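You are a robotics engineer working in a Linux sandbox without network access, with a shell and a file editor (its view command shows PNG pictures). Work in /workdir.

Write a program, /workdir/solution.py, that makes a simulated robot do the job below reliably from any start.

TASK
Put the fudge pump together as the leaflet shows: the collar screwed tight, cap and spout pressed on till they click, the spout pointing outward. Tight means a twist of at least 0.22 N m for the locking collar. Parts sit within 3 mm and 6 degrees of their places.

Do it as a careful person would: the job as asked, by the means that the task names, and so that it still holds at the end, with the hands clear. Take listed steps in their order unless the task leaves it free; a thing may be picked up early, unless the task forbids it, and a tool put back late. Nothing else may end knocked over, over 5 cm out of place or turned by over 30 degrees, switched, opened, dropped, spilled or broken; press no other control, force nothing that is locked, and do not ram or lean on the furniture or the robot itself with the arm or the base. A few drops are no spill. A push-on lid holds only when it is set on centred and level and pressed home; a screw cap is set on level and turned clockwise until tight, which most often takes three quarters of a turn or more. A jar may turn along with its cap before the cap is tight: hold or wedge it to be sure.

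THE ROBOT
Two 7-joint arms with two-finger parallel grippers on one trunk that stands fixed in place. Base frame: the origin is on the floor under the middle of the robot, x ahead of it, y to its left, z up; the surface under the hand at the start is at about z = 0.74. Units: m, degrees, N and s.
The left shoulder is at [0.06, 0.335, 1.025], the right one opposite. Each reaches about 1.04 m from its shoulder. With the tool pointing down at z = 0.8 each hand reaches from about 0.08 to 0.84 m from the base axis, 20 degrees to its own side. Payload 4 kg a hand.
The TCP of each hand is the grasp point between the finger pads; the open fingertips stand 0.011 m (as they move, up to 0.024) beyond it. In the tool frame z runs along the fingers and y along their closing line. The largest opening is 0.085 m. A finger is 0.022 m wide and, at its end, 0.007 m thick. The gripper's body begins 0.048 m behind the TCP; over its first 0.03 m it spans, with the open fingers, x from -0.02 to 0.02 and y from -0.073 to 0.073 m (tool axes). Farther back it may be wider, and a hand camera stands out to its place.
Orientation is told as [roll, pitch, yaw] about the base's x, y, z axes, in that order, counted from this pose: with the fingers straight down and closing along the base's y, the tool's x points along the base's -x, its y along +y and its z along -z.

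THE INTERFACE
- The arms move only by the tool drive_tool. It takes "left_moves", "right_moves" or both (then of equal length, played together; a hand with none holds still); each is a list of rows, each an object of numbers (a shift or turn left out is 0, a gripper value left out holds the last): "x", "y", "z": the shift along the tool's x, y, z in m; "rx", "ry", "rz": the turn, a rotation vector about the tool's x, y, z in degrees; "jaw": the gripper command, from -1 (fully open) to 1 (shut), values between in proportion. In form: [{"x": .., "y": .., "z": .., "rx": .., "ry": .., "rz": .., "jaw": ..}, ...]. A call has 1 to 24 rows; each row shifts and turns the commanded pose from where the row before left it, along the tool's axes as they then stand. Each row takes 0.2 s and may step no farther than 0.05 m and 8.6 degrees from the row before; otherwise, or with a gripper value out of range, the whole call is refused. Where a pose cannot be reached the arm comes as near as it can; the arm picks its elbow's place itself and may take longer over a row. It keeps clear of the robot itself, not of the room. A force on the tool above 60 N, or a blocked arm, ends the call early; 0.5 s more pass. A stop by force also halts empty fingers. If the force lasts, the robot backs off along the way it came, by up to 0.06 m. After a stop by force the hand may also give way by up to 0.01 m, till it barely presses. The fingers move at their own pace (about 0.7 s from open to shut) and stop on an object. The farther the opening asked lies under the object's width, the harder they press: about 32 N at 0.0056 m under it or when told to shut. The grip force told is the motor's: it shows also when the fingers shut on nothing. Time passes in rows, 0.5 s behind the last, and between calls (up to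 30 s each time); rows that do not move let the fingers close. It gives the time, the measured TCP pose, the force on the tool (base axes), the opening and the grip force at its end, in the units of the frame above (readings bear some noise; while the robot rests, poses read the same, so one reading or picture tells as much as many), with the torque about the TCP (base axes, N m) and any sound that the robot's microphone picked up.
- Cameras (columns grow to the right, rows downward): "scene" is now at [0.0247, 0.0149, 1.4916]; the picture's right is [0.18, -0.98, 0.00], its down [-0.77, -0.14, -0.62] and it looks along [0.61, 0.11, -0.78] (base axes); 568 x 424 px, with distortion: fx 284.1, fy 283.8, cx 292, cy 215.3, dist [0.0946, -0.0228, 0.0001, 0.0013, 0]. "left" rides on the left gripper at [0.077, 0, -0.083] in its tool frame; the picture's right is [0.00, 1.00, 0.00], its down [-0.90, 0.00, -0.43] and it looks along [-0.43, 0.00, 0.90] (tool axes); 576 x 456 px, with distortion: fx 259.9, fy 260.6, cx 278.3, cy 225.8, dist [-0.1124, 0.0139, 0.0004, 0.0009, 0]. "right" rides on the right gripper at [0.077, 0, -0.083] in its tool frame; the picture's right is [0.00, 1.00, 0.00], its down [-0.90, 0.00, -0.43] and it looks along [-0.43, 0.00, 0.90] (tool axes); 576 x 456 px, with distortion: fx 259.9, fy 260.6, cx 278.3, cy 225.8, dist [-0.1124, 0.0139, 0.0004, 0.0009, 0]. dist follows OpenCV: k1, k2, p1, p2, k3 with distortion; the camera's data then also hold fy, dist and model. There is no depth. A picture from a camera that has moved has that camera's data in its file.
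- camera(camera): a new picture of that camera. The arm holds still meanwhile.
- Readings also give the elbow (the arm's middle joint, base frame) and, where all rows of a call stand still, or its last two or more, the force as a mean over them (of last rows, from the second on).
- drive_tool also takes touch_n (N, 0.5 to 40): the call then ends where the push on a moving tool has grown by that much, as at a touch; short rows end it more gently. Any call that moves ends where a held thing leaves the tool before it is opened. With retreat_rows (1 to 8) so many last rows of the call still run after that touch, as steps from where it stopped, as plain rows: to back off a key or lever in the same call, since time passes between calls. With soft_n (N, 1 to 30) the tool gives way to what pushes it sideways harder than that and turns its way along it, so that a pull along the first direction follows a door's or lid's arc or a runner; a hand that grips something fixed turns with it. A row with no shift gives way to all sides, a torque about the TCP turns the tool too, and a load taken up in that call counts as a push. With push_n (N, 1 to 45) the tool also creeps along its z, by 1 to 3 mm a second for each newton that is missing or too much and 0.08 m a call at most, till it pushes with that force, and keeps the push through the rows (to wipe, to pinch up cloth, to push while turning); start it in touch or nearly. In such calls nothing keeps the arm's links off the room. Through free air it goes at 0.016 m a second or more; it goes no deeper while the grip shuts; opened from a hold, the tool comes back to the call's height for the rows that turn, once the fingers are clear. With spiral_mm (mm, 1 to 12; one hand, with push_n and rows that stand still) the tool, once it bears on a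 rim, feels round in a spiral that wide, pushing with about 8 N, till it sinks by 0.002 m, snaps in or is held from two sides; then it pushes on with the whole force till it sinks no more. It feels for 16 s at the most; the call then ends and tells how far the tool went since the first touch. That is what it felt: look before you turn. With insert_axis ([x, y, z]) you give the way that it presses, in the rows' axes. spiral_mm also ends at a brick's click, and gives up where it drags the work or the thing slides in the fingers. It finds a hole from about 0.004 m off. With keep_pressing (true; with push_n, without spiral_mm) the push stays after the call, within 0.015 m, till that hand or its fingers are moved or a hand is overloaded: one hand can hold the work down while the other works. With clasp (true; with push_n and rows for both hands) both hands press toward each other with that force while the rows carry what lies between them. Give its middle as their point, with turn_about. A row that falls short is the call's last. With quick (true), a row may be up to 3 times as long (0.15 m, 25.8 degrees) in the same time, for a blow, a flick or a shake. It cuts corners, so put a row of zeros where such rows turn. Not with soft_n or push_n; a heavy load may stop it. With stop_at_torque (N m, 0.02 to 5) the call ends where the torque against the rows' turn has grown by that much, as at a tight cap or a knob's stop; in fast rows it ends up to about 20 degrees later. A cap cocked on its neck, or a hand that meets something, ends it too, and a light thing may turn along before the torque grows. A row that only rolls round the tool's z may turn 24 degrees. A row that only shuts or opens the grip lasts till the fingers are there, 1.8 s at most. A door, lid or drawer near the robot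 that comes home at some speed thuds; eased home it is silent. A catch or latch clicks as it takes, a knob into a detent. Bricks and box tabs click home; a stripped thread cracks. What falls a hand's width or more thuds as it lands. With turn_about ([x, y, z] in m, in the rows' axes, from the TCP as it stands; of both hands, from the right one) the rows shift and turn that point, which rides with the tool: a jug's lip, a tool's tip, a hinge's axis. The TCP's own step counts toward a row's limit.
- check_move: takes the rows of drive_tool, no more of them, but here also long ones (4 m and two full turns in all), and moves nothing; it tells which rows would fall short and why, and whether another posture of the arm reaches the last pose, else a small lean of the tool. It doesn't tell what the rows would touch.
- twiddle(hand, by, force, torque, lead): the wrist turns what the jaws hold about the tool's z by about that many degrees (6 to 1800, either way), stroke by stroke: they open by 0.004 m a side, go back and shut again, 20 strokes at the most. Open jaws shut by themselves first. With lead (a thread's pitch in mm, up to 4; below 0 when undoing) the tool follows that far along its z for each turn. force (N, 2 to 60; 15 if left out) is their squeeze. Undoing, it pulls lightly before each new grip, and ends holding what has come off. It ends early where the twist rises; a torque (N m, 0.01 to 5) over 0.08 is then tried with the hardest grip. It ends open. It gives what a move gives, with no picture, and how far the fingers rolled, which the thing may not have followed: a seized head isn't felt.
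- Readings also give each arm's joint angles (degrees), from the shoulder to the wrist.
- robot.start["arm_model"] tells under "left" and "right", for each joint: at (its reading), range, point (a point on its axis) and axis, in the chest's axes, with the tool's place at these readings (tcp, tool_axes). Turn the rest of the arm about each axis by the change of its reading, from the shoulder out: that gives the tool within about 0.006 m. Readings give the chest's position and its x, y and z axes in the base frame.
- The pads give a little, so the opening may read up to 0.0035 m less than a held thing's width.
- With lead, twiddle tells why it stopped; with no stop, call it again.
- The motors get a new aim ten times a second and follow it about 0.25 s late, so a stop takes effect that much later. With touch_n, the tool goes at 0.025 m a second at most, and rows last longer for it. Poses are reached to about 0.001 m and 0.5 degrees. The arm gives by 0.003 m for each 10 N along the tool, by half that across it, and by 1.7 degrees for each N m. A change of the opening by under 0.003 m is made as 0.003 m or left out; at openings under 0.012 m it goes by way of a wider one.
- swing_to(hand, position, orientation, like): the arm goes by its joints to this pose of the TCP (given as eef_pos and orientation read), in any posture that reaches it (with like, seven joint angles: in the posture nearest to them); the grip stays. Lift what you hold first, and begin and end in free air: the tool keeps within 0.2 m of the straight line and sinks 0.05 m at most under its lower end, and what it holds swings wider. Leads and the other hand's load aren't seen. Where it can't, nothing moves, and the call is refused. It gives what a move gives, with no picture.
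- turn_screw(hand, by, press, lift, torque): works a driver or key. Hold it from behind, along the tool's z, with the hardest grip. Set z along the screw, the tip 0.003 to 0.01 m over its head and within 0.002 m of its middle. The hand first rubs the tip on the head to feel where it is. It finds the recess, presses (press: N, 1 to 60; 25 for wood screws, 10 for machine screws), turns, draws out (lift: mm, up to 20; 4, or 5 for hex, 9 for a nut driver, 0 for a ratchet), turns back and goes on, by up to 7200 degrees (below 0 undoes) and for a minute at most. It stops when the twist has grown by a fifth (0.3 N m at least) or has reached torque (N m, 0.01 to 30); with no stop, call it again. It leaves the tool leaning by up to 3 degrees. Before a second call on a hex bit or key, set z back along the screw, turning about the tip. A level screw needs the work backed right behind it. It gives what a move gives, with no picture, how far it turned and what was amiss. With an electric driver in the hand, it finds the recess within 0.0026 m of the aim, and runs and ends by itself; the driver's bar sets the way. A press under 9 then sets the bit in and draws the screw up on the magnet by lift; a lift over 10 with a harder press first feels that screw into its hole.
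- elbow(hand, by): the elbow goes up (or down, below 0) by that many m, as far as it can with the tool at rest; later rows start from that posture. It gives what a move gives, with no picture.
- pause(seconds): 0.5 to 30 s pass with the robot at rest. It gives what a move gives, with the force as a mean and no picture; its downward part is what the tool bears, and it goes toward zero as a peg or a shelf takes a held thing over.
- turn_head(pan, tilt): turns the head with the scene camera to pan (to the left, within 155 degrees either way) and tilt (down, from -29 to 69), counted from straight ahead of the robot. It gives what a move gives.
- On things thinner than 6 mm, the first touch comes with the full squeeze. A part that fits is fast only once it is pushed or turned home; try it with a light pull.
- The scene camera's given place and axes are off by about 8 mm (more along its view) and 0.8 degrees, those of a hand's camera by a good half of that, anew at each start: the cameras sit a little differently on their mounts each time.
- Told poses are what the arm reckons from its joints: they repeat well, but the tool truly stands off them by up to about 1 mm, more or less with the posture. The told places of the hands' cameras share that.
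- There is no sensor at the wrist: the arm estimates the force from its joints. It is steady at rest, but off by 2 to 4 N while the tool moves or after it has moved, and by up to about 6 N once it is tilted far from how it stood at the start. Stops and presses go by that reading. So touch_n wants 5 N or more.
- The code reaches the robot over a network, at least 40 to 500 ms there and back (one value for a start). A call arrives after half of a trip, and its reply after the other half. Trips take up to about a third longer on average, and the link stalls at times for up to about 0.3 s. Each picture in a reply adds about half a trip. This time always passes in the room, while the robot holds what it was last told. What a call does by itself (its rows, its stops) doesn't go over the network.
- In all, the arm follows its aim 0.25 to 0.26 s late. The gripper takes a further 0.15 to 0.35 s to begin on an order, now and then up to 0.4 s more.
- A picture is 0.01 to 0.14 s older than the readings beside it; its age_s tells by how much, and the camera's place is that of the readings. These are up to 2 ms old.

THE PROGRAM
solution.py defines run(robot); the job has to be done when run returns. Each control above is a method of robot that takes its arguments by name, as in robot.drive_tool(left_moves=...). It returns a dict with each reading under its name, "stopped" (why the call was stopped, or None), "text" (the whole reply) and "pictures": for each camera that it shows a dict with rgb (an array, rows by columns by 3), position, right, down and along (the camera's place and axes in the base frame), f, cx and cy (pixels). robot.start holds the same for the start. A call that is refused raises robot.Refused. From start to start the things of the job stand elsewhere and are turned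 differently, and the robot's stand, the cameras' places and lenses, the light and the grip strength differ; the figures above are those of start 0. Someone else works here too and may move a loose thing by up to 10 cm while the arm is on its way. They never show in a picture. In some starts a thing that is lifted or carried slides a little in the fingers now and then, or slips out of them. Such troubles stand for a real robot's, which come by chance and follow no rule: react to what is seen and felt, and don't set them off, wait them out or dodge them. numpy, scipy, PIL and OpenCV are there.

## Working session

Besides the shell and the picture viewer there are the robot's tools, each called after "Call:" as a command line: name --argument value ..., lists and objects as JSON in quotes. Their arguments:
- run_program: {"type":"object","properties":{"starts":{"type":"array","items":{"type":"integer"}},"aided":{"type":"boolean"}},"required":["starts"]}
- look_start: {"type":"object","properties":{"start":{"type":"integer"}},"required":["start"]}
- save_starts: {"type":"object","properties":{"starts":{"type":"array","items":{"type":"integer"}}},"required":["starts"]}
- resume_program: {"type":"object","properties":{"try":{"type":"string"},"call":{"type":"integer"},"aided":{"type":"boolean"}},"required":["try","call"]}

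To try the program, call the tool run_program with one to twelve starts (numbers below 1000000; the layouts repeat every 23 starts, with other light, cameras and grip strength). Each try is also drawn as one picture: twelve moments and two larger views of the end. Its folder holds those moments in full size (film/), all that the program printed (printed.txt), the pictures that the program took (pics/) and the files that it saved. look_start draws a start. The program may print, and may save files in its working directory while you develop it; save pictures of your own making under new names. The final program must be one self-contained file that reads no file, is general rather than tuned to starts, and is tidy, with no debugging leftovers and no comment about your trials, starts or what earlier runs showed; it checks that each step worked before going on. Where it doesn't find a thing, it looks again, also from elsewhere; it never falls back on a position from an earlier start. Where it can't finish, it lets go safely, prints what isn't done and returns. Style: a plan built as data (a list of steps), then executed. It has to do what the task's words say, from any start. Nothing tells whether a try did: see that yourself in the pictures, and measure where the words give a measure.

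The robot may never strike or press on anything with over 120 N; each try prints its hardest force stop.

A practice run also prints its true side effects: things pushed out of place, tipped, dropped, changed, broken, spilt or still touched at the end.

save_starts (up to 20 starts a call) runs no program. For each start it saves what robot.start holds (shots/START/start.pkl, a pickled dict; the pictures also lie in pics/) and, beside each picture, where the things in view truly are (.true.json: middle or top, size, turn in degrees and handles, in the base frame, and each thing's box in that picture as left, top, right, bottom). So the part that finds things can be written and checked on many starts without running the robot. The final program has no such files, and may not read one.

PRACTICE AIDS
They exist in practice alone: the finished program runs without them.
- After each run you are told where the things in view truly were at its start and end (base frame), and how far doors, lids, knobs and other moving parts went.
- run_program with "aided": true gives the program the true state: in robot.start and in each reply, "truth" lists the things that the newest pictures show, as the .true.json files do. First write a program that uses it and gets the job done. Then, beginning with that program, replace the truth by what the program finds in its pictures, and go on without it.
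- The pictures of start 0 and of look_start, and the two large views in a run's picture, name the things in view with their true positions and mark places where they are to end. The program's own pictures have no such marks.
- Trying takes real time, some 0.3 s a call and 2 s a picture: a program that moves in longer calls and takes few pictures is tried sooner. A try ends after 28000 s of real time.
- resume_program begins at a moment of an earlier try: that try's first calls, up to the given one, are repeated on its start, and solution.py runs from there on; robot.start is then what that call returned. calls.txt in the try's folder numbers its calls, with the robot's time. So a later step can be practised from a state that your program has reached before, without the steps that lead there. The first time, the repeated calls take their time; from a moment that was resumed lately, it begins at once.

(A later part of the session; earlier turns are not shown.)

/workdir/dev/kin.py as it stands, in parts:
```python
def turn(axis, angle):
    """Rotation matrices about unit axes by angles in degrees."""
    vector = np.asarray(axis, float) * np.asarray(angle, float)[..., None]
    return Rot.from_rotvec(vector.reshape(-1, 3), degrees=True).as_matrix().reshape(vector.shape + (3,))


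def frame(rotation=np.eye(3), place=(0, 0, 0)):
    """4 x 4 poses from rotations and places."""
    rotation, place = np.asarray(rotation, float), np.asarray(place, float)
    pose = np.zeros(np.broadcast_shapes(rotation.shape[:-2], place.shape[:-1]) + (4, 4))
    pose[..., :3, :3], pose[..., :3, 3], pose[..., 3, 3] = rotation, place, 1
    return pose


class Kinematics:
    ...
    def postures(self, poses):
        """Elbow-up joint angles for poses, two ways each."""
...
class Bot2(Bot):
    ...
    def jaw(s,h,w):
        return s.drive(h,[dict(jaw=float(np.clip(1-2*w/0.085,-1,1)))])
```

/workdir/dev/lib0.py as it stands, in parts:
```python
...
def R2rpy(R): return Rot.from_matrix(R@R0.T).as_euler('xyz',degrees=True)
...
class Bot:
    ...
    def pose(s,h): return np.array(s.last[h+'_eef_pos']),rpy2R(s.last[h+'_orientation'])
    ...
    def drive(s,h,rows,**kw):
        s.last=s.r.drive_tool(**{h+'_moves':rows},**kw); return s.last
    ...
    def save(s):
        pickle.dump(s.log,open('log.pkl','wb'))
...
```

View /workdir/pics/a.png

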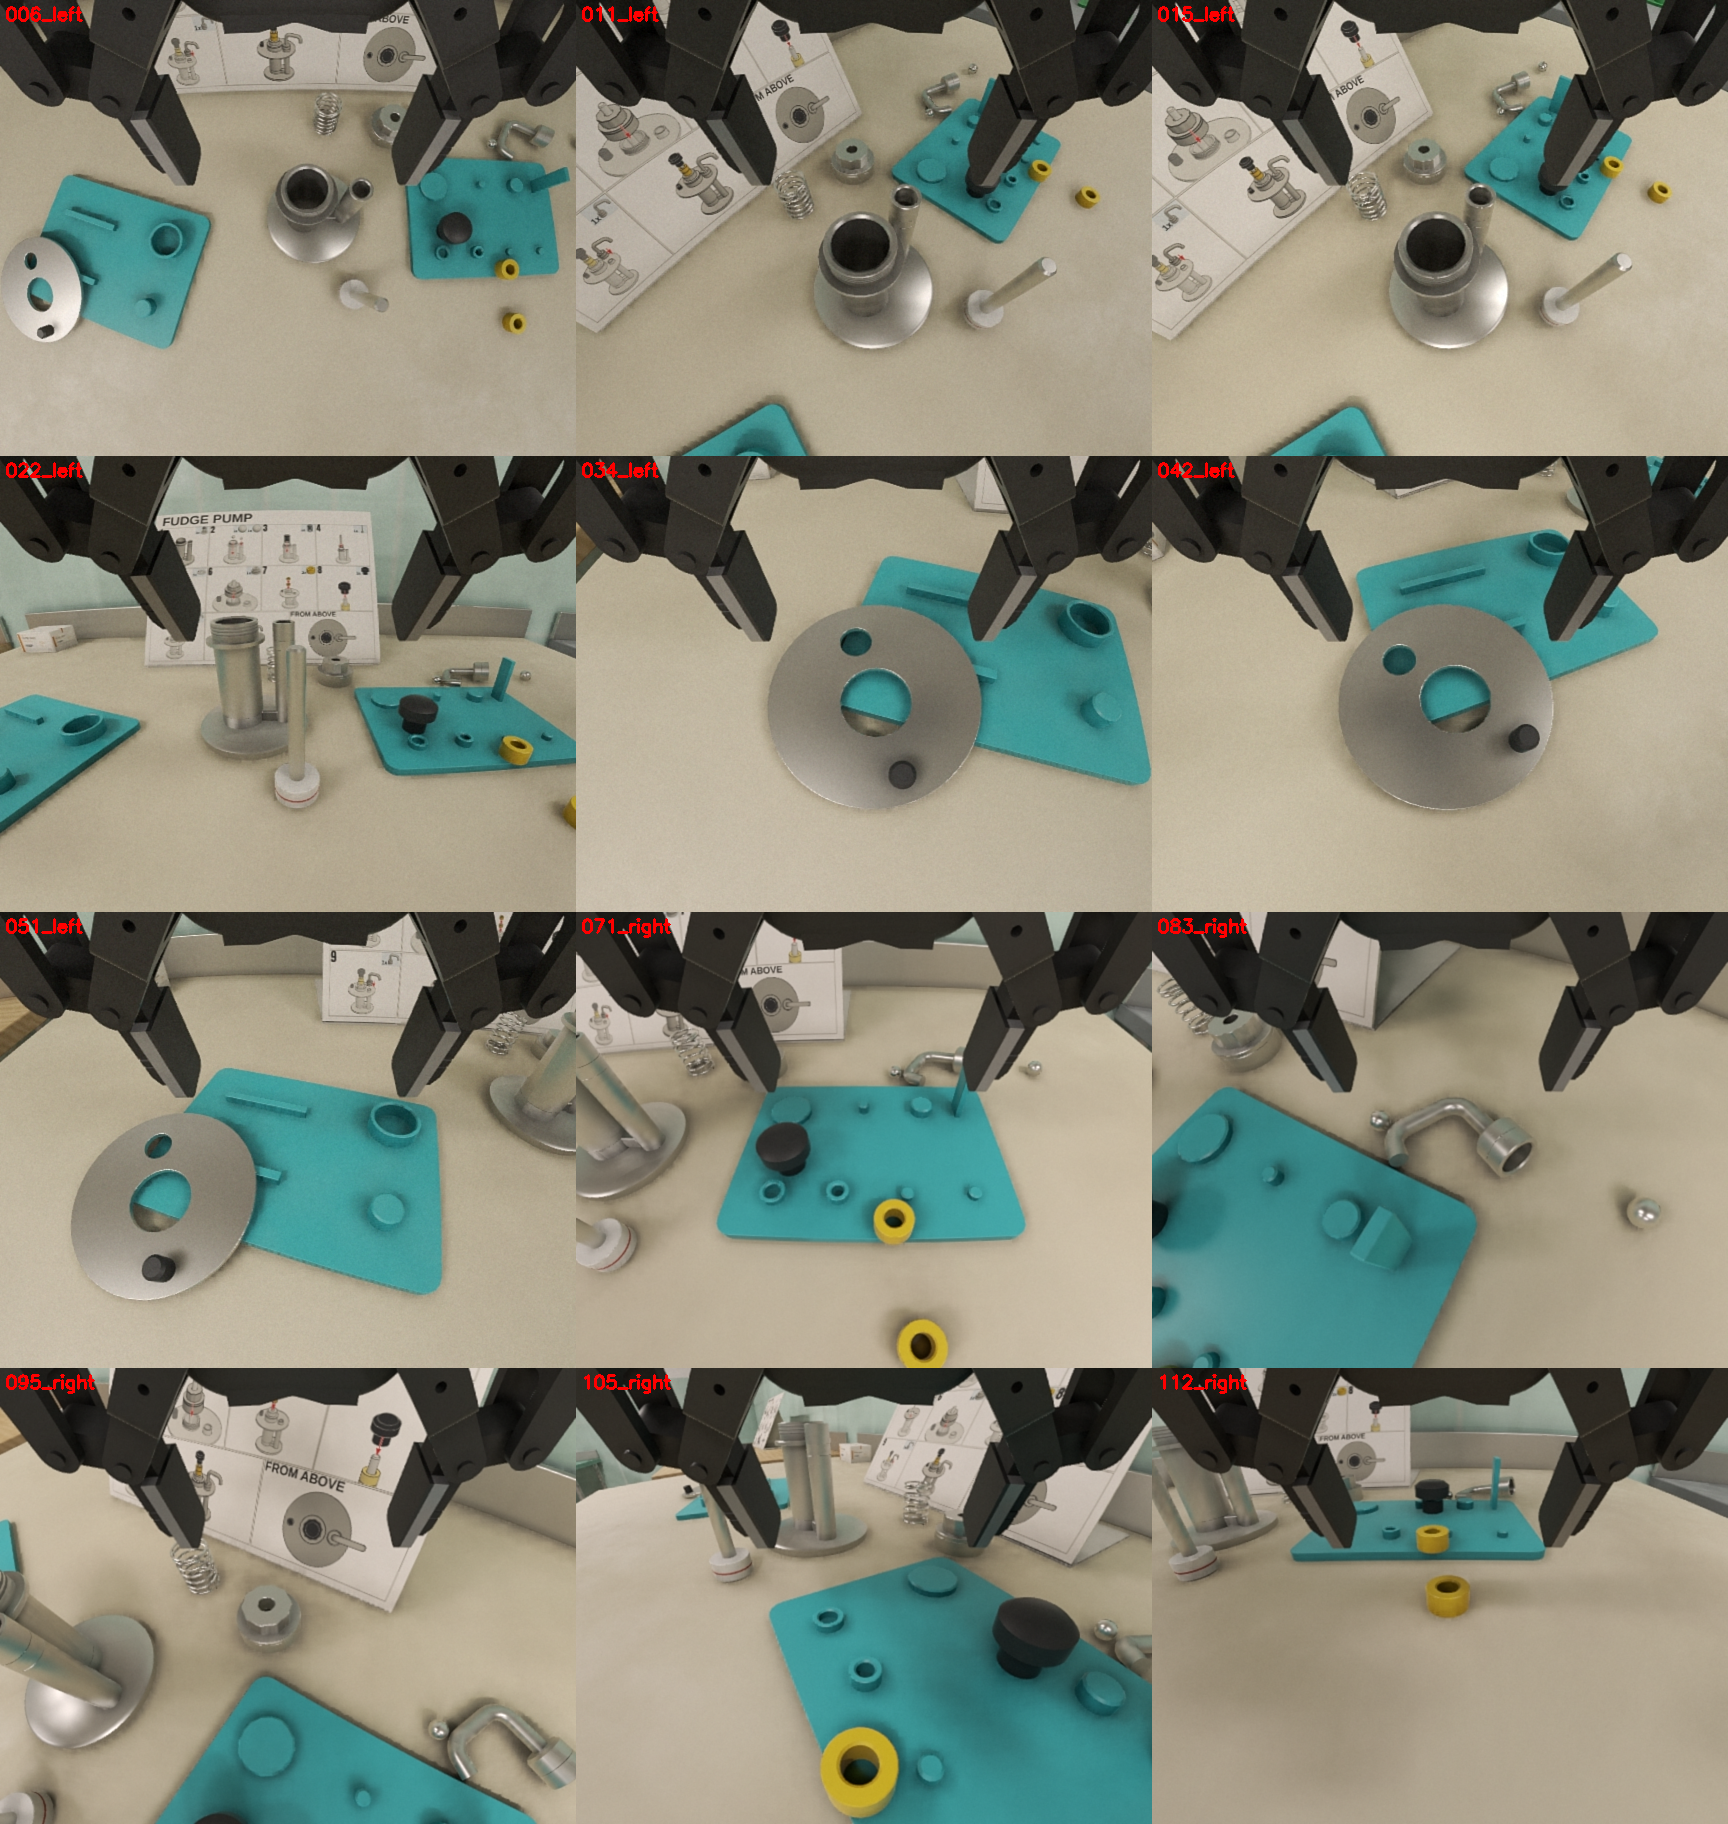

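View /workdir/pics/b.png

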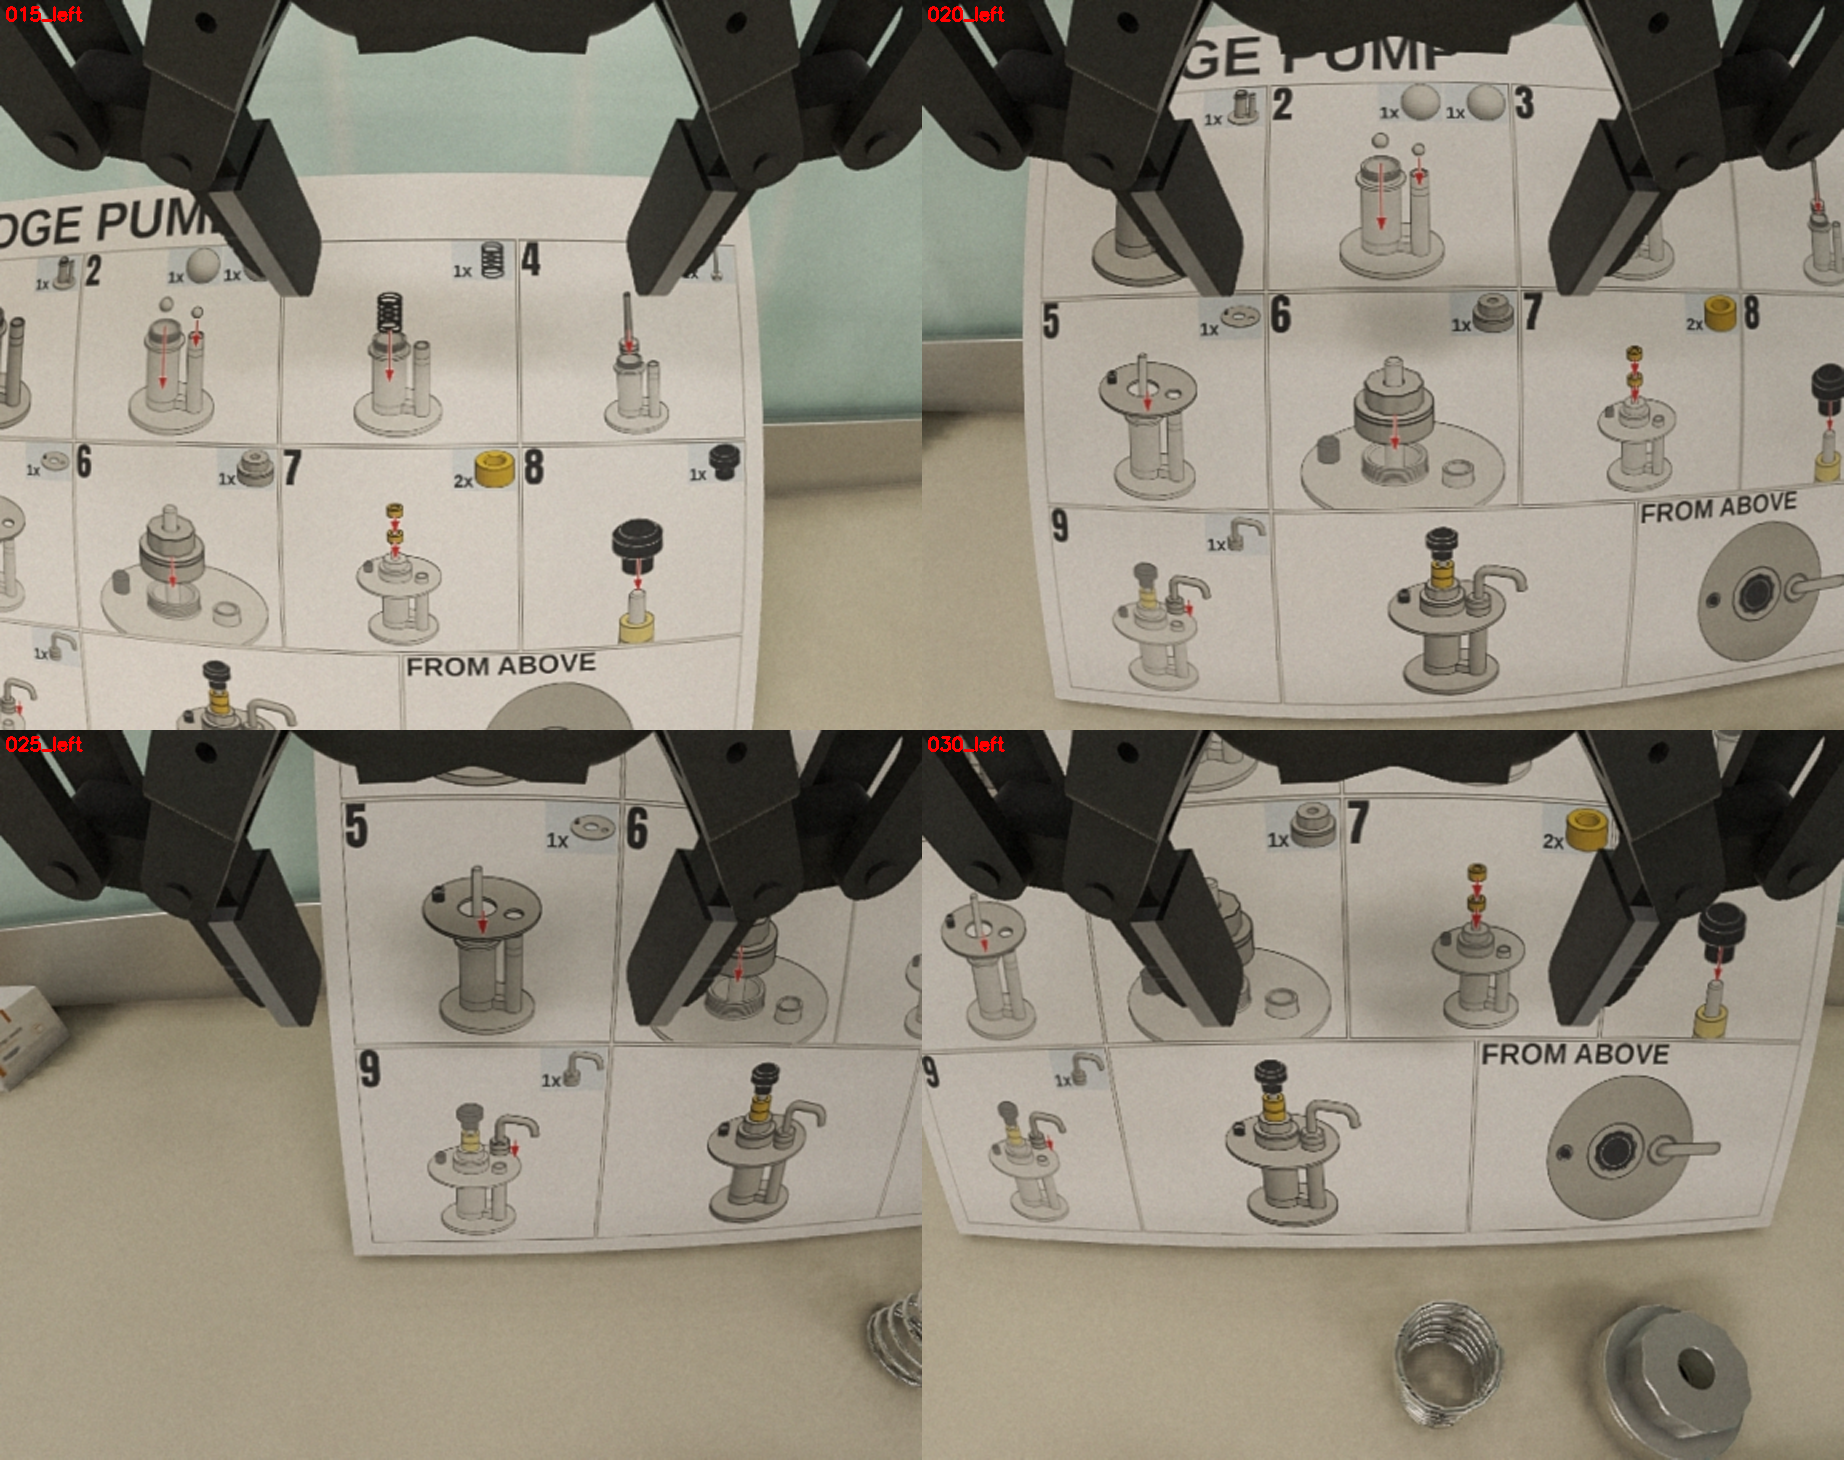

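```bash
cd /workdir; cat > dev/lib1.py <<'EOF'
Z=np.array([0,0,1.])
def tool(az,lean=0): return turn(Z,az)@turn([0,1,0],-lean)@np.diag([1.,-1,-1])
def tip(w): return np.interp(w,[0,.02,.04,.06,.085],[.0241,.0242,.0225,.0189,.011])
class B3(Bot2):
    def __init__(s,robot):
        s.r=robot; s.last=robot.start; s.n=0; s.log=[]; s.T={}
        st=robot.start
        if 'arm_model' not in st:
            print('no arm model'); st=pickle.load(open('/workdir/shots/1/start.pkl','rb'))
        s.k={h:Kinematics(st,h) for h in('left','right')}
        s.up(robot.start)
    def up(s,r):
        rings=[t for t in r.get('truth') or [] if 'portion' in t['name']]
        if rings: s.rings=rings
        for t in r.get('truth') or []: s.T[t['name']]=t
    def see(s,*cams,show=()):
        for c in cams:
            r=s.r.camera(camera=c); s.up(r)
            s.log.append(('',c,r['pictures'][c],r.get('truth'),{k:v for k,v in s.last.items() if k not in('pictures','truth','arm_model')}))
            for t in r.get('truth') or []:
                if any(k in t['name'] for k in show): print('   ',c,t['name'],t['centre'],t['yaw'],t['tilt'],t['foot_top_z'])
    def c(s,n): return np.array([t for k,t in s.T.items() if n in k][0]['centre'])
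    def t(s,n): return [t for k,t in s.T.items() if n in k][0]
    def rest(s): s.last=s.r.pause(seconds=0.5)
    def swing(s,h,p,R):
        p=np.asarray(p,float)
        J,ok=s.k[h].postures(frame(R,p)[None]); J=J[0][ok[0]]
        if not len(J): raise RuntimeError(f'NOIK {h} {p}')
        q=np.array(s.last[h+'_joint angles']); j=J[np.argmin(np.abs(J[:,2])*3+np.abs(J-q).sum(1)*.2)]
        s.last=s.r.swing_to(hand=h,position=[float(x) for x in p],orientation=[float(x) for x in R2rpy(R)],like=[float(x) for x in j])
        if s.last['stopped']: print('swing',s.last['stopped'])
        s.rest()
    def go(s,h,p,R=None,step=.03,ang=6,tag=None,**kw):
        p0,Ra=s.pose(h); p=np.asarray(p,float); R=Ra if R is None else R
        rows=s.rows(p0,Ra,p,R,step,ang)
        for i in range(0,len(rows),24):
            r=s.drive(h,rows[i:i+24],**kw)
            if r['stopped']: break
        stop=r['stopped']; snd=[(k,v) for k,v in r.items() if 'sound' in k]
        s.rest(); e=(s.pose(h)[0]-p)*1000
        if tag or stop or snd or np.abs(e).max()>1.5: print(tag or 'go',h,np.round(p,4),'err',np.round(e,1),'F',s.last[h+'_contact_force'],'M',s.last[h+'_moment'],'w',s.last[h+'_gripper_width'],(stop or '')[:60],snd or '')
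        return stop
    def by(s,h,d,**kw): return s.go(h,s.pose(h)[0]+d,**kw)
    def say(s,r,tag=''):
        print(tag,' | '.join(l for l in r['text'].split('\n') if l and not l.startswith(('left_j','right_j','left_el','right_el','chest','head','left joints','right joints','truth')) and not l.startswith('right' if s.h=='left' else 'left'))[:900])
    def pick(s,h,p,R,w,wo=None,back=.1):
        # p: point that ends between the pads at the TCP
        s.h=h; s.swing(h,p+Z*back,R); s.jaw(h,wo or w+.02); s.go(h,p,R,step=.02,touch_n=None) if 0 else s.go(h,p,R,step=.02)
        s.jaw(h,0); s.rest(); print('grip',h,s.last[h+'_gripper_width'],s.last[h+'_finger_force'],s.last[h+'_contact_force'])
        s.go(h,p+Z*back,R,step=.02,tag='lifted')
    def spiral(s,h,push=10,mm=4):
        s.h=h; R=s.pose(h)[1]
        r=s.drive(h,[{},{}],push_n=push,spiral_mm=mm,insert_axis=[float(x) for x in R.T@-Z]); s.say(r,'spiral'); s.rest()
EOF
cat > dev/e4.py <<'EOF'
def run(robot):
    b=B3(robot); b.see('scene','left','right')
    body=b.c('body'); bar=body+[0,.012,0]; tube=body+[0,-.034,0]; bar[2]=.856; tube[2]=.854
    h='left'; b.swing('right',[.35,-.4,1.05],tool(90))
    for n,w,dst in(('large valve',.018,bar),('small valve',.014,tube)):
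        R=tool(-30); c=b.c(n); p=c.copy(); p[2]=.7415+tip(w)
        b.pick(h,p,R,w,back=.16); off=p-c
        b.swing(h,dst+off+Z*.05,R); b.see(h)
        b.go(h,dst+Z*(tip(w)+.002),tag='at',touch_n=6); b.see(h); r=b.jaw(h,w+.012); b.say(r); b.by(h,Z*.06); b.see(h,'scene',show=['ball','body'])
    R=tool(-20,20); c=b.c('spring'); w=.033
    p=c+Z*.015-R[:,2]*(tip(w)-.011); off=p-(c-Z*.025)
    b.pick(h,p,R,w,back=.16); b.swing(h,bar+off+Z*.01,R); b.see(h,'scene',show=['spring','body'])
    if b.go(h,bar+off-Z*.02,tag='in',touch_n=6): b.see(h); b.spiral(h); b.go(h,np.r_[b.pose(h)[0][:2],(bar+off)[2]-.02],tag='in2',touch_n=6)
    b.see(h,show=['spring']); r=b.jaw(h,w+.012); b.say(r); b.by(h,Z*.06); b.see(h,'scene',show=['spring','body','ball'])
    R=tool(-30); c=b.c('pump plunger'); w=.012
    p=c+Z*.05; off=p-(c-Z*.059)
    b.pick(h,p,R,w,back=.14); b.swing(h,bar+off+Z*.01,R); b.see(h,'scene',show=['pump plunger','body'])
    if b.go(h,bar+off-Z*.07,tag='in',touch_n=6):
        b.see(h,show=['pump plunger'])
        if b.pose(h)[0][2]>(bar+off)[2]-.01: b.spiral(h); b.go(h,np.r_[b.pose(h)[0][:2],(bar+off)[2]-.07],tag='in2',touch_n=6)
    b.see(h,show=['pump plunger']); r=b.jaw(h,w+.012); b.say(r); b.by(h,Z*.06); b.see(h,'scene',show=['spring','body','ball','pump plunger','cover'])
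    b.save()
EOF
cat dev/lib0.py dev/kin.py dev/lib1.py dev/e4.py > solution.py
```

```text
(no output)
```

Call:
run_program --starts '[1]' --aided true

```text
start 1: the program ran to its end; ended at 109 s after 88 calls; force stops 0; side effects: none; picture: runs/006_start1/film.png
truly, at the start (base frame, m): large valve ball middle [0.598, -0.004, 0.749], turned -172.0 degrees; pump spring middle [0.779, -0.032, 0.765], turned -163.0 degrees; pump plunger middle [0.535, 0.259, 0.799], turned 71.0 degrees; pump cover middle [0.651, 0.436, 0.765], turned 161.0 degrees; portion ring middle [0.79, 0.049, 0.747], turned 40.0 degrees; portion ring middle [0.532, 0.154, 0.747], turned -98.0 degrees; small valve ball middle [0.503, -0.018, 0.747], turned -33.0 degrees; locking collar middle [0.781, -0.238, 0.757], turned -122.0 degrees; plunger cap middle [0.626, -0.175, 0.764], turned 12.0 degrees; pump spout middle [0.52, -0.084, 0.751], turned -13.0 degrees; large drying board middle [0.675, 0.365, 0.751], turned -87.0 degrees; pump body middle [0.65, 0.088, 0.798], turned -90.0 degrees; small drying board middle [0.65, -0.145, 0.772], turned -90.0 degrees
truly, at the end (base frame, m): pump plunger middle [0.65, 0.099, 0.871], turned 71.0 degrees; pump cover middle [0.651, 0.436, 0.765], turned 161.0 degrees; portion ring middle [0.79, 0.049, 0.747], turned 40.0 degrees; portion ring middle [0.532, 0.154, 0.747], turned -98.0 degrees; small valve ball middle [0.65, 0.054, 0.841], turned -32.0 degrees; locking collar middle [0.781, -0.238, 0.757], turned -122.0 degrees; plunger cap middle [0.626, -0.175, 0.764], turned 12.0 degrees; pump spout middle [0.519, -0.094, 0.751], turned -21.0 degrees; pump body middle [0.65, 0.088, 0.798], turned -90.0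 degrees; fudge pump leaflet middle [0.932, 0.052, 0.873], turned -93.0 degrees; small drying board middle [0.65, -0.145, 0.772], turned -90.0 degrees; large drying board middle [0.675, 0.365, 0.751], turned -87.0 degrees
888] | left_orientation: [0.1, 20.1, 159.9] | left_contact_force: [2.3, -0.6, 3.1] | left_mean force: [2.22, -0.71, 3.05] | left_moment: [0.12, 0.37, 0.05] | left_gripper_width: 0.0454 | left_finger_force: 0.0
    left large valve ball [0.65, 0.1, 0.764] -141.0 80 [0.753, 0.776]
    left pump spring [0.649, 0.099, 0.787] -154.0 0 [0.762, 0.812]
    left small valve ball [0.65, 0.054, 0.841] -32.0 13 [0.832, 0.85]
    left pump body [0.65, 0.088, 0.798] -90.0 0 [0.74, 0.856]
    scene large valve ball [0.65, 0.1, 0.764] -141.0 80 [0.753, 0.776]
    scene pump spring [0.649, 0.099, 0.787] -154.0 0 [0.762, 0.812]
    scene small valve ball [0.65, 0.054, 0.841] -32.0 13 [0.832, 0.85]
    scene pump body [0.65, 0.088, 0.798] -90.0 0 [0.74, 0.856]
grip left 0.0115 27.6 [0.3, -0.5, 4.3]
lifted left [0.535 0.259 0.989] err [-0.3  0.2  0.1] F [2.4, -0.9, -0.2] M [0.24, 0.38, 0.12] w 0.0115  
    left pump plunger [0.65, 0.099, 0.925] 71.0 0 [0.866, 0.984]
    left pump body [0.65, 0.088, 0.798] -90.0 0 [0.74, 0.856]
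    scene pump plunger [0.65, 0.099, 0.924] 71.0 0 [0.865, 0.984]
    scene pump body [0.65, 0.088, 0.798] -90.0 0 [0.74, 0.856]
in left [0.65  0.1   0.895] err [ 0.2  0.3 26.4] F [0.0, -0.3, 4.0] M [0.0, -0.16, 0.13] w 0.0115 stopped in row 3 (left hand): the force on the tool changed  
    left pump plunger [0.65, 0.099, 0.871] 71.0 0 [0.812, 0.93]
    left pump plunger [0.65, 0.099, 0.871] 71.0 0 [0.812, 0.93]
 time: 106.4 | left_eef_pos: [0.6502, 0.1003, 0.9214] | left_orientation: [0.1, 0.0, 149.9] | left_contact_force: [0.0, -0.4, 3.7] | left_mean force: [-0.06, -0.35, 3.8] | left_moment: [0.0, -0.12, 0.14] | left_gripper_width: 0.0238 | left_finger_force: 0.0
    left large valve ball [0.65, 0.1, 0.764] -141.0 80 [0.753, 0.776]
    left pump spring [0.649, 0.099, 0.787] -154.0 0 [0.762, 0.812]
    left pump plunger [0.65, 0.099, 0.871] 71.0 0 [0.812, 0.93]
    left pump cover [0.651, 0.436, 0.765] 161.0 0 [0.756, 0.775]
    left small valve ball [0.65, 0.054, 0.841] -32.0 13 [0.832, 0.85]
    left pump body [0.65, 0.088, 0.798] -90.0 0 [0.74, 0.856]
    scene large valve ball [0.65, 0.1, 0.764] -141.0 80 [0.753, 0.776]
    scene pump spring [0.649, 0.099, 0.787] -154.0 0 [0.762, 0.812]
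    scene pump plunger [0.65, 0.099, 0.871] 71.0 0 [0.812, 0.93]
    scene pump cover [0.651, 0.436, 0.765] 161.0 0 [0.756, 0.775]
    scene small valve ball [0.65, 0.054, 0.841] -32.0 13 [0.832, 0.85]
    scene pump body [0.65, 0.088, 0.798] -90.0 0 [0.74, 0.856]
```

```bash
cd /workdir; grep -v '^    scene' runs/006_start1/printed.txt | cut -c1-260 | head -42; tail -5 runs/006_start1/calls.txt; ls runs/006_start1/pics/*left.png
```

```text
grip left 0.0176 27.4 [1.5, 0.6, 3.5]
lifted left [ 0.598  -0.004   0.9257] err [-0.2  0.1  0. ] F [1.1, 0.7, 0.8] M [-0.16, 0.18, 0.15] w 0.0176  
at left [0.65   0.1    0.8822] err [-0.3  0.  -0.5] F [0.5, 0.9, 2.9] M [-0.2, 0.14, 0.2] w 0.0176  
 time: 31.8 | left_eef_pos: [0.6496, 0.1, 0.8817] | left_orientation: [-0.1, 0.2, 150.2] | left_contact_force: [0.5, 0.6, 3.1] | left_mean force: [0.57, 0.74, 3.0] | left_moment: [-0.17, 0.14, 0.2] | left_gripper_width: 0.0299 | left_finger_force: 0.2 | heard:
    left large valve ball [0.65, 0.1, 0.764] -142.0 80 [0.753, 0.776]
    left small valve ball [0.503, -0.018, 0.747] -33.0 0 [0.74, 0.754]
    left pump body [0.65, 0.088, 0.798] -90.0 0 [0.74, 0.856]
grip left 0.014 28.0 [-0.9, 0.3, 2.6]
lifted left [ 0.503  -0.018   0.9257] err [ 0.1  0.3 -0.5] F [0.5, -0.1, 1.5] M [-0.06, 0.09, 0.03] w 0.014  
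at left [0.65   0.054  0.8802] err [ 0.3 -0.5  0.3] F [2.4, -0.4, 1.1] M [0.01, 0.46, 0.19] w 0.014  
 time: 55.2 | left_eef_pos: [0.6503, 0.0535, 0.8805] | left_orientation: [-0.1, 0.0, 150.2] | left_contact_force: [2.3, -0.3, 1.4] | left_mean force: [2.23, -0.27, 1.33] | left_moment: [-0.01, 0.46, 0.18] | left_gripper_width: 0.0259 | left_finger_force: 0.0
    left large valve ball [0.65, 0.1, 0.764] -141.0 80 [0.753, 0.776]
    left small valve ball [0.65, 0.054, 0.841] -32.0 13 [0.832, 0.85]
    left pump body [0.65, 0.088, 0.798] -90.0 0 [0.74, 0.856]
grip left 0.0331 27.3 [2.3, -2.6, 1.6]
lifted left [ 0.7751 -0.0306  0.9514] err [-0.2  0.6  0. ] F [2.0, -1.4, 2.5] M [0.13, 0.46, 0.0] w 0.0331  
    left pump spring [0.65, 0.099, 0.891] -162.0 0 [0.866, 0.916]
    left pump body [0.65, 0.088, 0.798] -90.0 0 [0.74, 0.856]
in left [0.6461 0.1014 0.8874] err [0.5 0.1 0.6] F [2.2, -0.9, 2.9] M [0.16, 0.35, 0.08] w 0.0331  
    left pump spring [0.65, 0.1, 0.862] -162.0 0 [0.837, 0.887]
 time: 80.9 | left_eef_pos: [0.6466, 0.1015, 0.888] | left_orientation: [0.1, 20.1, 159.9] | left_contact_force: [2.3, -0.6, 3.1] | left_mean force: [2.22, -0.71, 3.05] | left_moment: [0.12, 0.37, 0.05] | left_gripper_width: 0.0454 | left_finger_force: 0.0
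    left large valve ball [0.65, 0.1, 0.764] -141.0 80 [0.753, 0.776]
    left pump spring [0.649, 0.099, 0.787] -154.0 0 [0.762, 0.812]
    left small valve ball [0.65, 0.054, 0.841] -32.0 13 [0.832, 0.85]
    left pump body [0.65, 0.088, 0.798] -90.0 0 [0.74, 0.856]
grip left 0.0115 27.6 [0.3, -0.5, 4.3]
lifted left [0.535 0.259 0.989] err [-0.3  0.2  0.1] F [2.4, -0.9, -0.2] M [0.24, 0.38, 0.12] w 0.0115  
    left pump plunger [0.65, 0.099, 0.925] 71.0 0 [0.866, 0.984]
    left pump body [0.65, 0.088, 0.798] -90.0 0 [0.74, 0.856]
in left [0.65  0.1   0.895] err [ 0.2  0.3 26.4] F [0.0, -0.3, 4.0] M [0.0, -0.16, 0.13] w 0.0115 stopped in row 3 (left hand): the force on the tool changed  
    left pump plunger [0.65, 0.099, 0.871] 71.0 0 [0.812, 0.93]
    left pump plunger [0.65, 0.099, 0.871] 71.0 0 [0.812, 0.93]
 time: 106.4 | left_eef_pos: [0.6502, 0.1003, 0.9214] | left_orientation: [0.1, 0.0, 149.9] | left_contact_force: [0.0, -0.4, 3.7] | left_mean force: [-0.06, -0.35, 3.8] | left_moment: [0.0, -0.12, 0.14] | left_gripper_width: 0.0238 | left_finger_force: 0.0
    left large valve ball [0.65, 0.1, 0.764] -141.0 80 [0.753, 0.776]
    left pump spring [0.649, 0.099, 0.787] -154.0 0 [0.762, 0.812]
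    left pump plunger [0.65, 0.099, 0.871] 71.0 0 [0.812, 0.93]
    left pump cover [0.651, 0.436, 0.765] 161.0 0 [0.756, 0.775]
    left small valve ball [0.65, 0.054, 0.841] -32.0 13 [0.832, 0.85]
    left pump body [0.65, 0.088, 0.798] -90.0 0 [0.74, 0.856]
84 106.4 s drive_tool
85 107.5 s drive_tool
86 108.6 s pause
87 108.7 s camera
88 108.9 s camera
runs/006_start1/pics/000_left.png
runs/006_start1/pics/002_left.png
runs/006_start1/pics/020_left.png
runs/006_start1/pics/024_left.png
runs/006_start1/pics/028_left.png
runs/006_start1/pics/043_left.png
runs/006_start1/pics/047_left.png
runs/006_start1/pics/051_left.png
runs/006_start1/pics/067_left.png
runs/006_start1/pics/071_left.png
runs/006_start1/pics/076_left.png
runs/006_start1/pics/091_left.png
runs/006_start1/pics/095_left.png
runs/006_start1/pics/096_left.png
runs/006_start1/pics/101_left.png
```

```bash
cd /workdir; grep -o 'heard.*' runs/006_start1/printed.txt; python - <<'EOF'
import re
s=open('dev/lib1.py').read()
s=s.replace("if 'sound' in k]","if 'heard' in k]").replace("'left joints','right joints','truth')","'left joints','right joints','truth','time')").replace("for l in r['text'].split('\\n') if l","for l in r['text'].replace('heard:\\n','heard:').split('\\n') if l")
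open('dev/lib1.py','w').write(s)
EOF
cat > dev/e5.py <<'EOF'
def run(robot):
    print(robot.start.keys())
    b=B3(robot); b.rest(); b.see('scene','left')
    body=b.c('body'); bar=body+[0,.012,0]; tube=body+[0,-.034,0]; bar[2]=.856; tube[2]=.854
    h='left'; t=b.t('cover'); c=b.c('cover'); w=.0146
    ex=turn(Z,t['yaw'])[:,0]; knob=c-.0545*ex; knob[2]=.759
    for rel in(180,90):
        R=tool(t['yaw']+rel); p=knob+Z*(tip(w)+.001)
        b.pick(h,p,R,w,back=.06); b.see(h,show=['cover'])
        if rel==180:
            b.go(h,p,touch_n=6,tag='back'); b.jaw(h,.035); b.by(h,Z*.06); b.see(h,show=['cover'])
    b.by(h,Z*.13)
    kd=bar+[0,.048,0]; kd[2]=.843; R=tool(-90+90); pd=kd+Z*(tip(w)+.001)
    b.swing(h,pd+Z*.11,R); b.see(h,show=['cover'])
    b.go(h,pd+Z*.025,touch_n=6,tag='above'); b.see(h,show=['cover'])
    b.go(h,pd-Z*.003,touch_n=6,tag='seat'); b.see(h,show=['cover','body'])
    b.save()
EOF
cat dev/lib0.py dev/kin.py dev/lib1.py dev/e5.py > solution.py
```

```text
heard: thud
```

Call:
resume_program --try "006_start1" --call 88 --aided true

```text
start 1: the program ran to its end; ended at 164 s after 40 calls; force stops 0; side effects: fp lid is still touched; fp plunger is still touched; picture: runs/007_start1/film.png
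truly, at the start (base frame, m): large valve ball middle [0.598, -0.004, 0.749], turned -172.0 degrees; pump spring middle [0.779, -0.032, 0.765], turned -163.0 degrees; pump plunger middle [0.535, 0.259, 0.799], turned 71.0 degrees; pump cover middle [0.651, 0.436, 0.765], turned 161.0 degrees; portion ring middle [0.79, 0.049, 0.747], turned 40.0 degrees; portion ring middle [0.532, 0.154, 0.747], turned -98.0 degrees; small valve ball middle [0.503, -0.018, 0.747], turned -33.0 degrees; locking collar middle [0.781, -0.238, 0.757], turned -122.0 degrees; plunger cap middle [0.626, -0.175, 0.764], turned 12.0 degrees; pump spout middle [0.52, -0.084, 0.751], turned -13.0 degrees; large drying board middle [0.675, 0.365, 0.751], turned -87.0 degrees; pump body middle [0.65, 0.088, 0.798], turned -90.0 degrees; small drying board middle [0.65, -0.145, 0.772], turned -90.0 degrees
truly, at the end (base frame, m): pump plunger middle [0.65, 0.099, 0.871], turned 71.0 degrees; pump cover middle [0.65, 0.094, 0.874], turned -91.0 degrees; portion ring middle [0.79, 0.049, 0.747], turned 40.0 degrees; portion ring middle [0.532, 0.154, 0.747], turned -98.0 degrees; locking collar middle [0.781, -0.238, 0.757], turned -122.0 degrees; plunger cap middle [0.626, -0.175, 0.764], turned 12.0 degrees; pump spout middle [0.519, -0.094, 0.751], turned -21.0 degrees; pump body middle [0.65, 0.088, 0.798], turned -90.0 degrees; large drying board middle [0.675, 0.365, 0.751], turned -87.0 degrees; fudge pump leaflet middle [0.932, 0.052, 0.873], turned -93.0 degrees; small drying board middle [0.65, -0.145, 0.772], turned -90.0 degrees
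dict_keys(['stopped', 'text', 'time', 'left_eef_pos', 'left_orientation', 'left_contact_force', 'left_moment', 'left_gripper_width', 'left_finger_force', 'left_joint angles', 'left_elbow', 'right_eef_pos', 'right_orientation', 'right_contact_force', 'right_moment', 'right_gripper_width', 'right_finger_force', 'right_joint angles', 'right_elbow', 'chest position', 'chest axes', 'taken', 'truth', 'pictures', 'arm_model'])
grip left 0.0148 28.0 [3.1, 0.6, 5.5]
lifted left [0.7025 0.4183 0.8442] err [ 0.3  0.1 -0.9] F [0.7, 0.2, 0.7] M [-0.14, 0.26, 0.03] w 0.0148  
    left pump cover [0.651, 0.437, 0.823] 160.0 1 [0.813, 0.834]
back left [0.7025 0.4183 0.7842] err [-0.3  0.5  0.9] F [2.2, 0.9, 2.4] M [-0.24, 0.58, 0.18] w 0.0148  
    left pump cover [0.65, 0.437, 0.765] 160.0 0 [0.756, 0.775]
grip left 0.0148 27.6 [-1.1, 1.1, 3.8]
lifted left [0.7025 0.4183 0.8442] err [ 0.5 -0.4 -0.7] F [1.4, -0.2, 2.5] M [-0.09, 0.23, 0.03] w 0.0148  
    left pump cover [0.653, 0.436, 0.824] 160.0 1 [0.813, 0.834]
    left pump cover [0.65, 0.093, 0.959] -91.0 0 [0.949, 0.969]
above left [0.65   0.148  0.8932] err [-0.2  0.4  0.5] F [1.1, -2.9, 2.6] M [0.32, 0.18, 0.19] w 0.0148  
    left pump cover [0.649, 0.094, 0.874] -91.0 0 [0.865, 0.884]
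seat left [0.65   0.148  0.8652] err [ 0.4  0.4 27.9] F [0.7, -1.2, 1.5] M [0.21, 0.17, 0.1] w 0.0148 stopped in row 1 (left hand): the force on the tool changed  
    left pump cover [0.65, 0.094, 0.874] -91.0 0 [0.864, 0.884]
    left pump body [0.65, 0.088, 0.798] -90.0 0 [0.74, 0.856]
```

```bash
cd /workdir; cat > dev/e5.py <<'EOF'
def run(robot):
    b=B3(robot); b.rest(); b.see('scene','left')
    body=b.c('body'); bar=body+[0,.012,0]; tube=body+[0,-.034,0]; bar[2]=.856; tube[2]=.854
    h='left'; t=b.t('cover'); c=b.c('cover'); w=.0146
    ex=turn(Z,t['yaw'])[:,0]; knob=c-.0545*ex; knob[2]=.759
    R=tool(t['yaw']+180); p=knob+Z*(tip(w)+.001)
    b.pick(h,p,R,w,back=.06); b.see(h,show=['cover'])
    b.by(h,Z*.13)
    kd=bar+[0,.048,0]; kd[2]=.843; R=tool(90); pd=kd+Z*(tip(w)+.001)
    b.swing(h,pd+Z*.11,R); b.see(h,show=['cover'])
    b.go(h,pd+Z*.025,touch_n=6,tag='above'); b.see(h,show=['cover'])
    if b.go(h,pd-Z*.003,touch_n=6,tag='seat'):
        b.see(h,show=['cover','body'])
        if b.pose(h)[0][2]>pd[2]+.004: b.spiral(h,8,3)
    b.see(h,show=['cover','body']); b.say(b.jaw(h,.03)); b.by(h,Z*.1); b.see(h,show=['cover','body','pump plunger'])
    b.swing(h,[.45,.4,1.05],tool(0))
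    h='right'; w=.038; L=35; R=tool(8,L); c=b.c('collar'); foot=c-Z*.017
    corner=R@[-.011,0,tip(w)]; p=foot+Z*(.020-corner[2]); p[:2]=foot[:2]-(R[:2,2]*(tip(w)-.008))+R[:2,0]*.003; off=p-foot
    b.pick(h,p,R,w,wo=.07,back=.1); b.see(h,show=['collar']); b.by(h,Z*.13)
    R2=tool(36,L); off=R2@R.T@off; top=np.array([.65,.0995,.930])
    b.swing(h,top+off+Z*.01,R2); b.see(h,show=['collar'])
    seat=bar*[1,1,0]+Z*.843
    for k in range(3):
        if not b.go(h,np.r_[b.pose(h)[0][:2],(seat+off)[2]],touch_n=6,tag='collar down'): break
        b.see(h,show=['collar','body','pump plunger'])
        if b.pose(h)[0][2]<(seat+off)[2]+.012: break
        b.spiral(h,8,3)
    b.say(b.jaw(h,.06)); b.see(h,show=['collar','body','pump plunger']); b.by(h,-R2[:,2]*.09); b.see(h)
    b.swing(h,[.35,-.4,1.05],tool(90))
    b.save()
EOF
cat dev/lib0.py dev/kin.py dev/lib1.py dev/e5.py > solution.py
```

```text
(no output)
```

Call:
resume_program --try "006_start1" --call 88 --aided true

```text
start 1: the program ran to its end; ended at 244 s after 68 calls; force stops 0; side effects: none; picture: runs/008_start1/film.png
truly, at the start (base frame, m): large valve ball middle [0.598, -0.004, 0.749], turned -172.0 degrees; pump spring middle [0.779, -0.032, 0.765], turned -163.0 degrees; pump plunger middle [0.535, 0.259, 0.799], turned 71.0 degrees; pump cover middle [0.651, 0.436, 0.765], turned 161.0 degrees; portion ring middle [0.79, 0.049, 0.747], turned 40.0 degrees; portion ring middle [0.532, 0.154, 0.747], turned -98.0 degrees; small valve ball middle [0.503, -0.018, 0.747], turned -33.0 degrees; locking collar middle [0.781, -0.238, 0.757], turned -122.0 degrees; plunger cap middle [0.626, -0.175, 0.764], turned 12.0 degrees; pump spout middle [0.52, -0.084,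 0.751], turned -13.0 degrees; large drying board middle [0.675, 0.365, 0.751], turned -87.0 degrees; pump body middle [0.65, 0.088, 0.798], turned -90.0 degrees; small drying board middle [0.65, -0.145, 0.772], turned -90.0 degrees
truly, at the end (base frame, m): pump plunger middle [0.649, 0.103, 0.872], turned 82.0 degrees; pump cover middle [0.649, 0.096, 0.857], turned -93.0 degrees; portion ring middle [0.79, 0.049, 0.747], turned 40.0 degrees; portion ring middle [0.532, 0.154, 0.747], turned -98.0 degrees; locking collar middle [0.649, 0.102, 0.87], turned -101.0 degrees; plunger cap middle [0.626, -0.175, 0.764], turned 12.0 degrees; pump spout middle [0.519, -0.094, 0.751], turned -21.0 degrees; large drying board middle [0.675, 0.365, 0.751], turned -87.0 degrees
1] w 0.0392  
    right locking collar [0.78, -0.238, 0.856] -123.0 0 [0.839, 0.873]
go right [ 0.775  -0.2389  1.0147] err [-1.5  0.3 -0.4] F [-0.8, 1.1, -3.1] M [0.04, -0.41, 0.05] w 0.0392  
    right locking collar [0.65, 0.099, 0.956] -95.0 0 [0.939, 0.974]
collar down right [0.6454 0.0959 0.8879] err [ 0.3  0.6 18.3] F [1.8, 3.3, 1.8] M [0.03, -0.18, -0.13] w 0.0389 stopped in row 4 (right hand): the force on the tool changed 
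    right pump plunger [0.65, 0.099, 0.871] 71.0 0 [0.812, 0.93]
    right locking collar [0.649, 0.099, 0.878] -96.0 5 [0.858, 0.898]
    right pump body [0.65, 0.088, 0.798] -90.0 0 [0.74, 0.856]
spiral right_eef_pos: [0.6457, 0.0967, 0.9028] | right_orientation: [0.6, 34.7, -145.8] | right_contact_force: [-0.4, -0.8, 9.0] | right_mean force: [0.4, 1.81, 6.22] | right_moment: [-0.14, -0.09, -0.01] | right_gripper_width: 0.0389 | right_finger_force: 28.2 | the right tool went since the first touch: [0.0002, 0.0003, -0.0034]
collar down right [0.6457 0.0968 0.8879] err [-0.9  0.8 15.1] F [1.2, 0.6, 0.8] M [0.23, -0.49, 0.03] w 0.0385 stopped in row 1 (right hand): the force on the tool changed 
    right pump plunger [0.649, 0.1, 0.871] 79.0 1 [0.812, 0.93]
    right locking collar [0.648, 0.099, 0.876] -102.0 6 [0.855, 0.897]
    right pump body [0.65, 0.088, 0.798] -90.0 0 [0.74, 0.856]
spiral right_eef_pos: [0.6463, 0.0993, 0.8981] | right_orientation: [1.0, 34.5, -146.3] | right_contact_force: [-1.1, 4.7, 7.5] | right_mean force: [0.27, 1.68, 6.52] | right_moment: [0.0, -0.35, -0.02] | right_gripper_width: 0.0389 | right_finger_force: 28.2 | the right tool went since the first touch: [0.0015, 0.0014, -0.0046]
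collar down right [0.6463 0.0992 0.8879] err [ 0.   0.2 10.1] F [-1.8, 0.8, 0.3] M [0.08, -0.34, -0.02] w 0.0389 stopped in row 1 (right hand): the force on the tool changed 
    right pump plunger [0.65, 0.101, 0.871] 81.0 2 [0.812, 0.931]
    right locking collar [0.65, 0.101, 0.871] -102.0 7 [0.85, 0.892]
    right pump body [0.648, 0.088, 0.798] -89.0 0 [0.74, 0.856]
 right_eef_pos: [0.6463, 0.0993, 0.8979] | right_orientation: [1.1, 34.6, -146.6] | right_contact_force: [-1.4, 0.3, -0.2] | right_mean force: [-1.52, 0.46, 0.05] | right_moment: [0.13, -0.33, -0.03] | right_gripper_width: 0.0601 | right_finger_force: 0.1
    right pump plunger [0.649, 0.103, 0.872] 82.0 2 [0.812, 0.931]
    right locking collar [0.649, 0.102, 0.87] -101.0 8 [0.849, 0.89]
    right pump body [0.648, 0.088, 0.798] -89.0 0 [0.74, 0.856]
```

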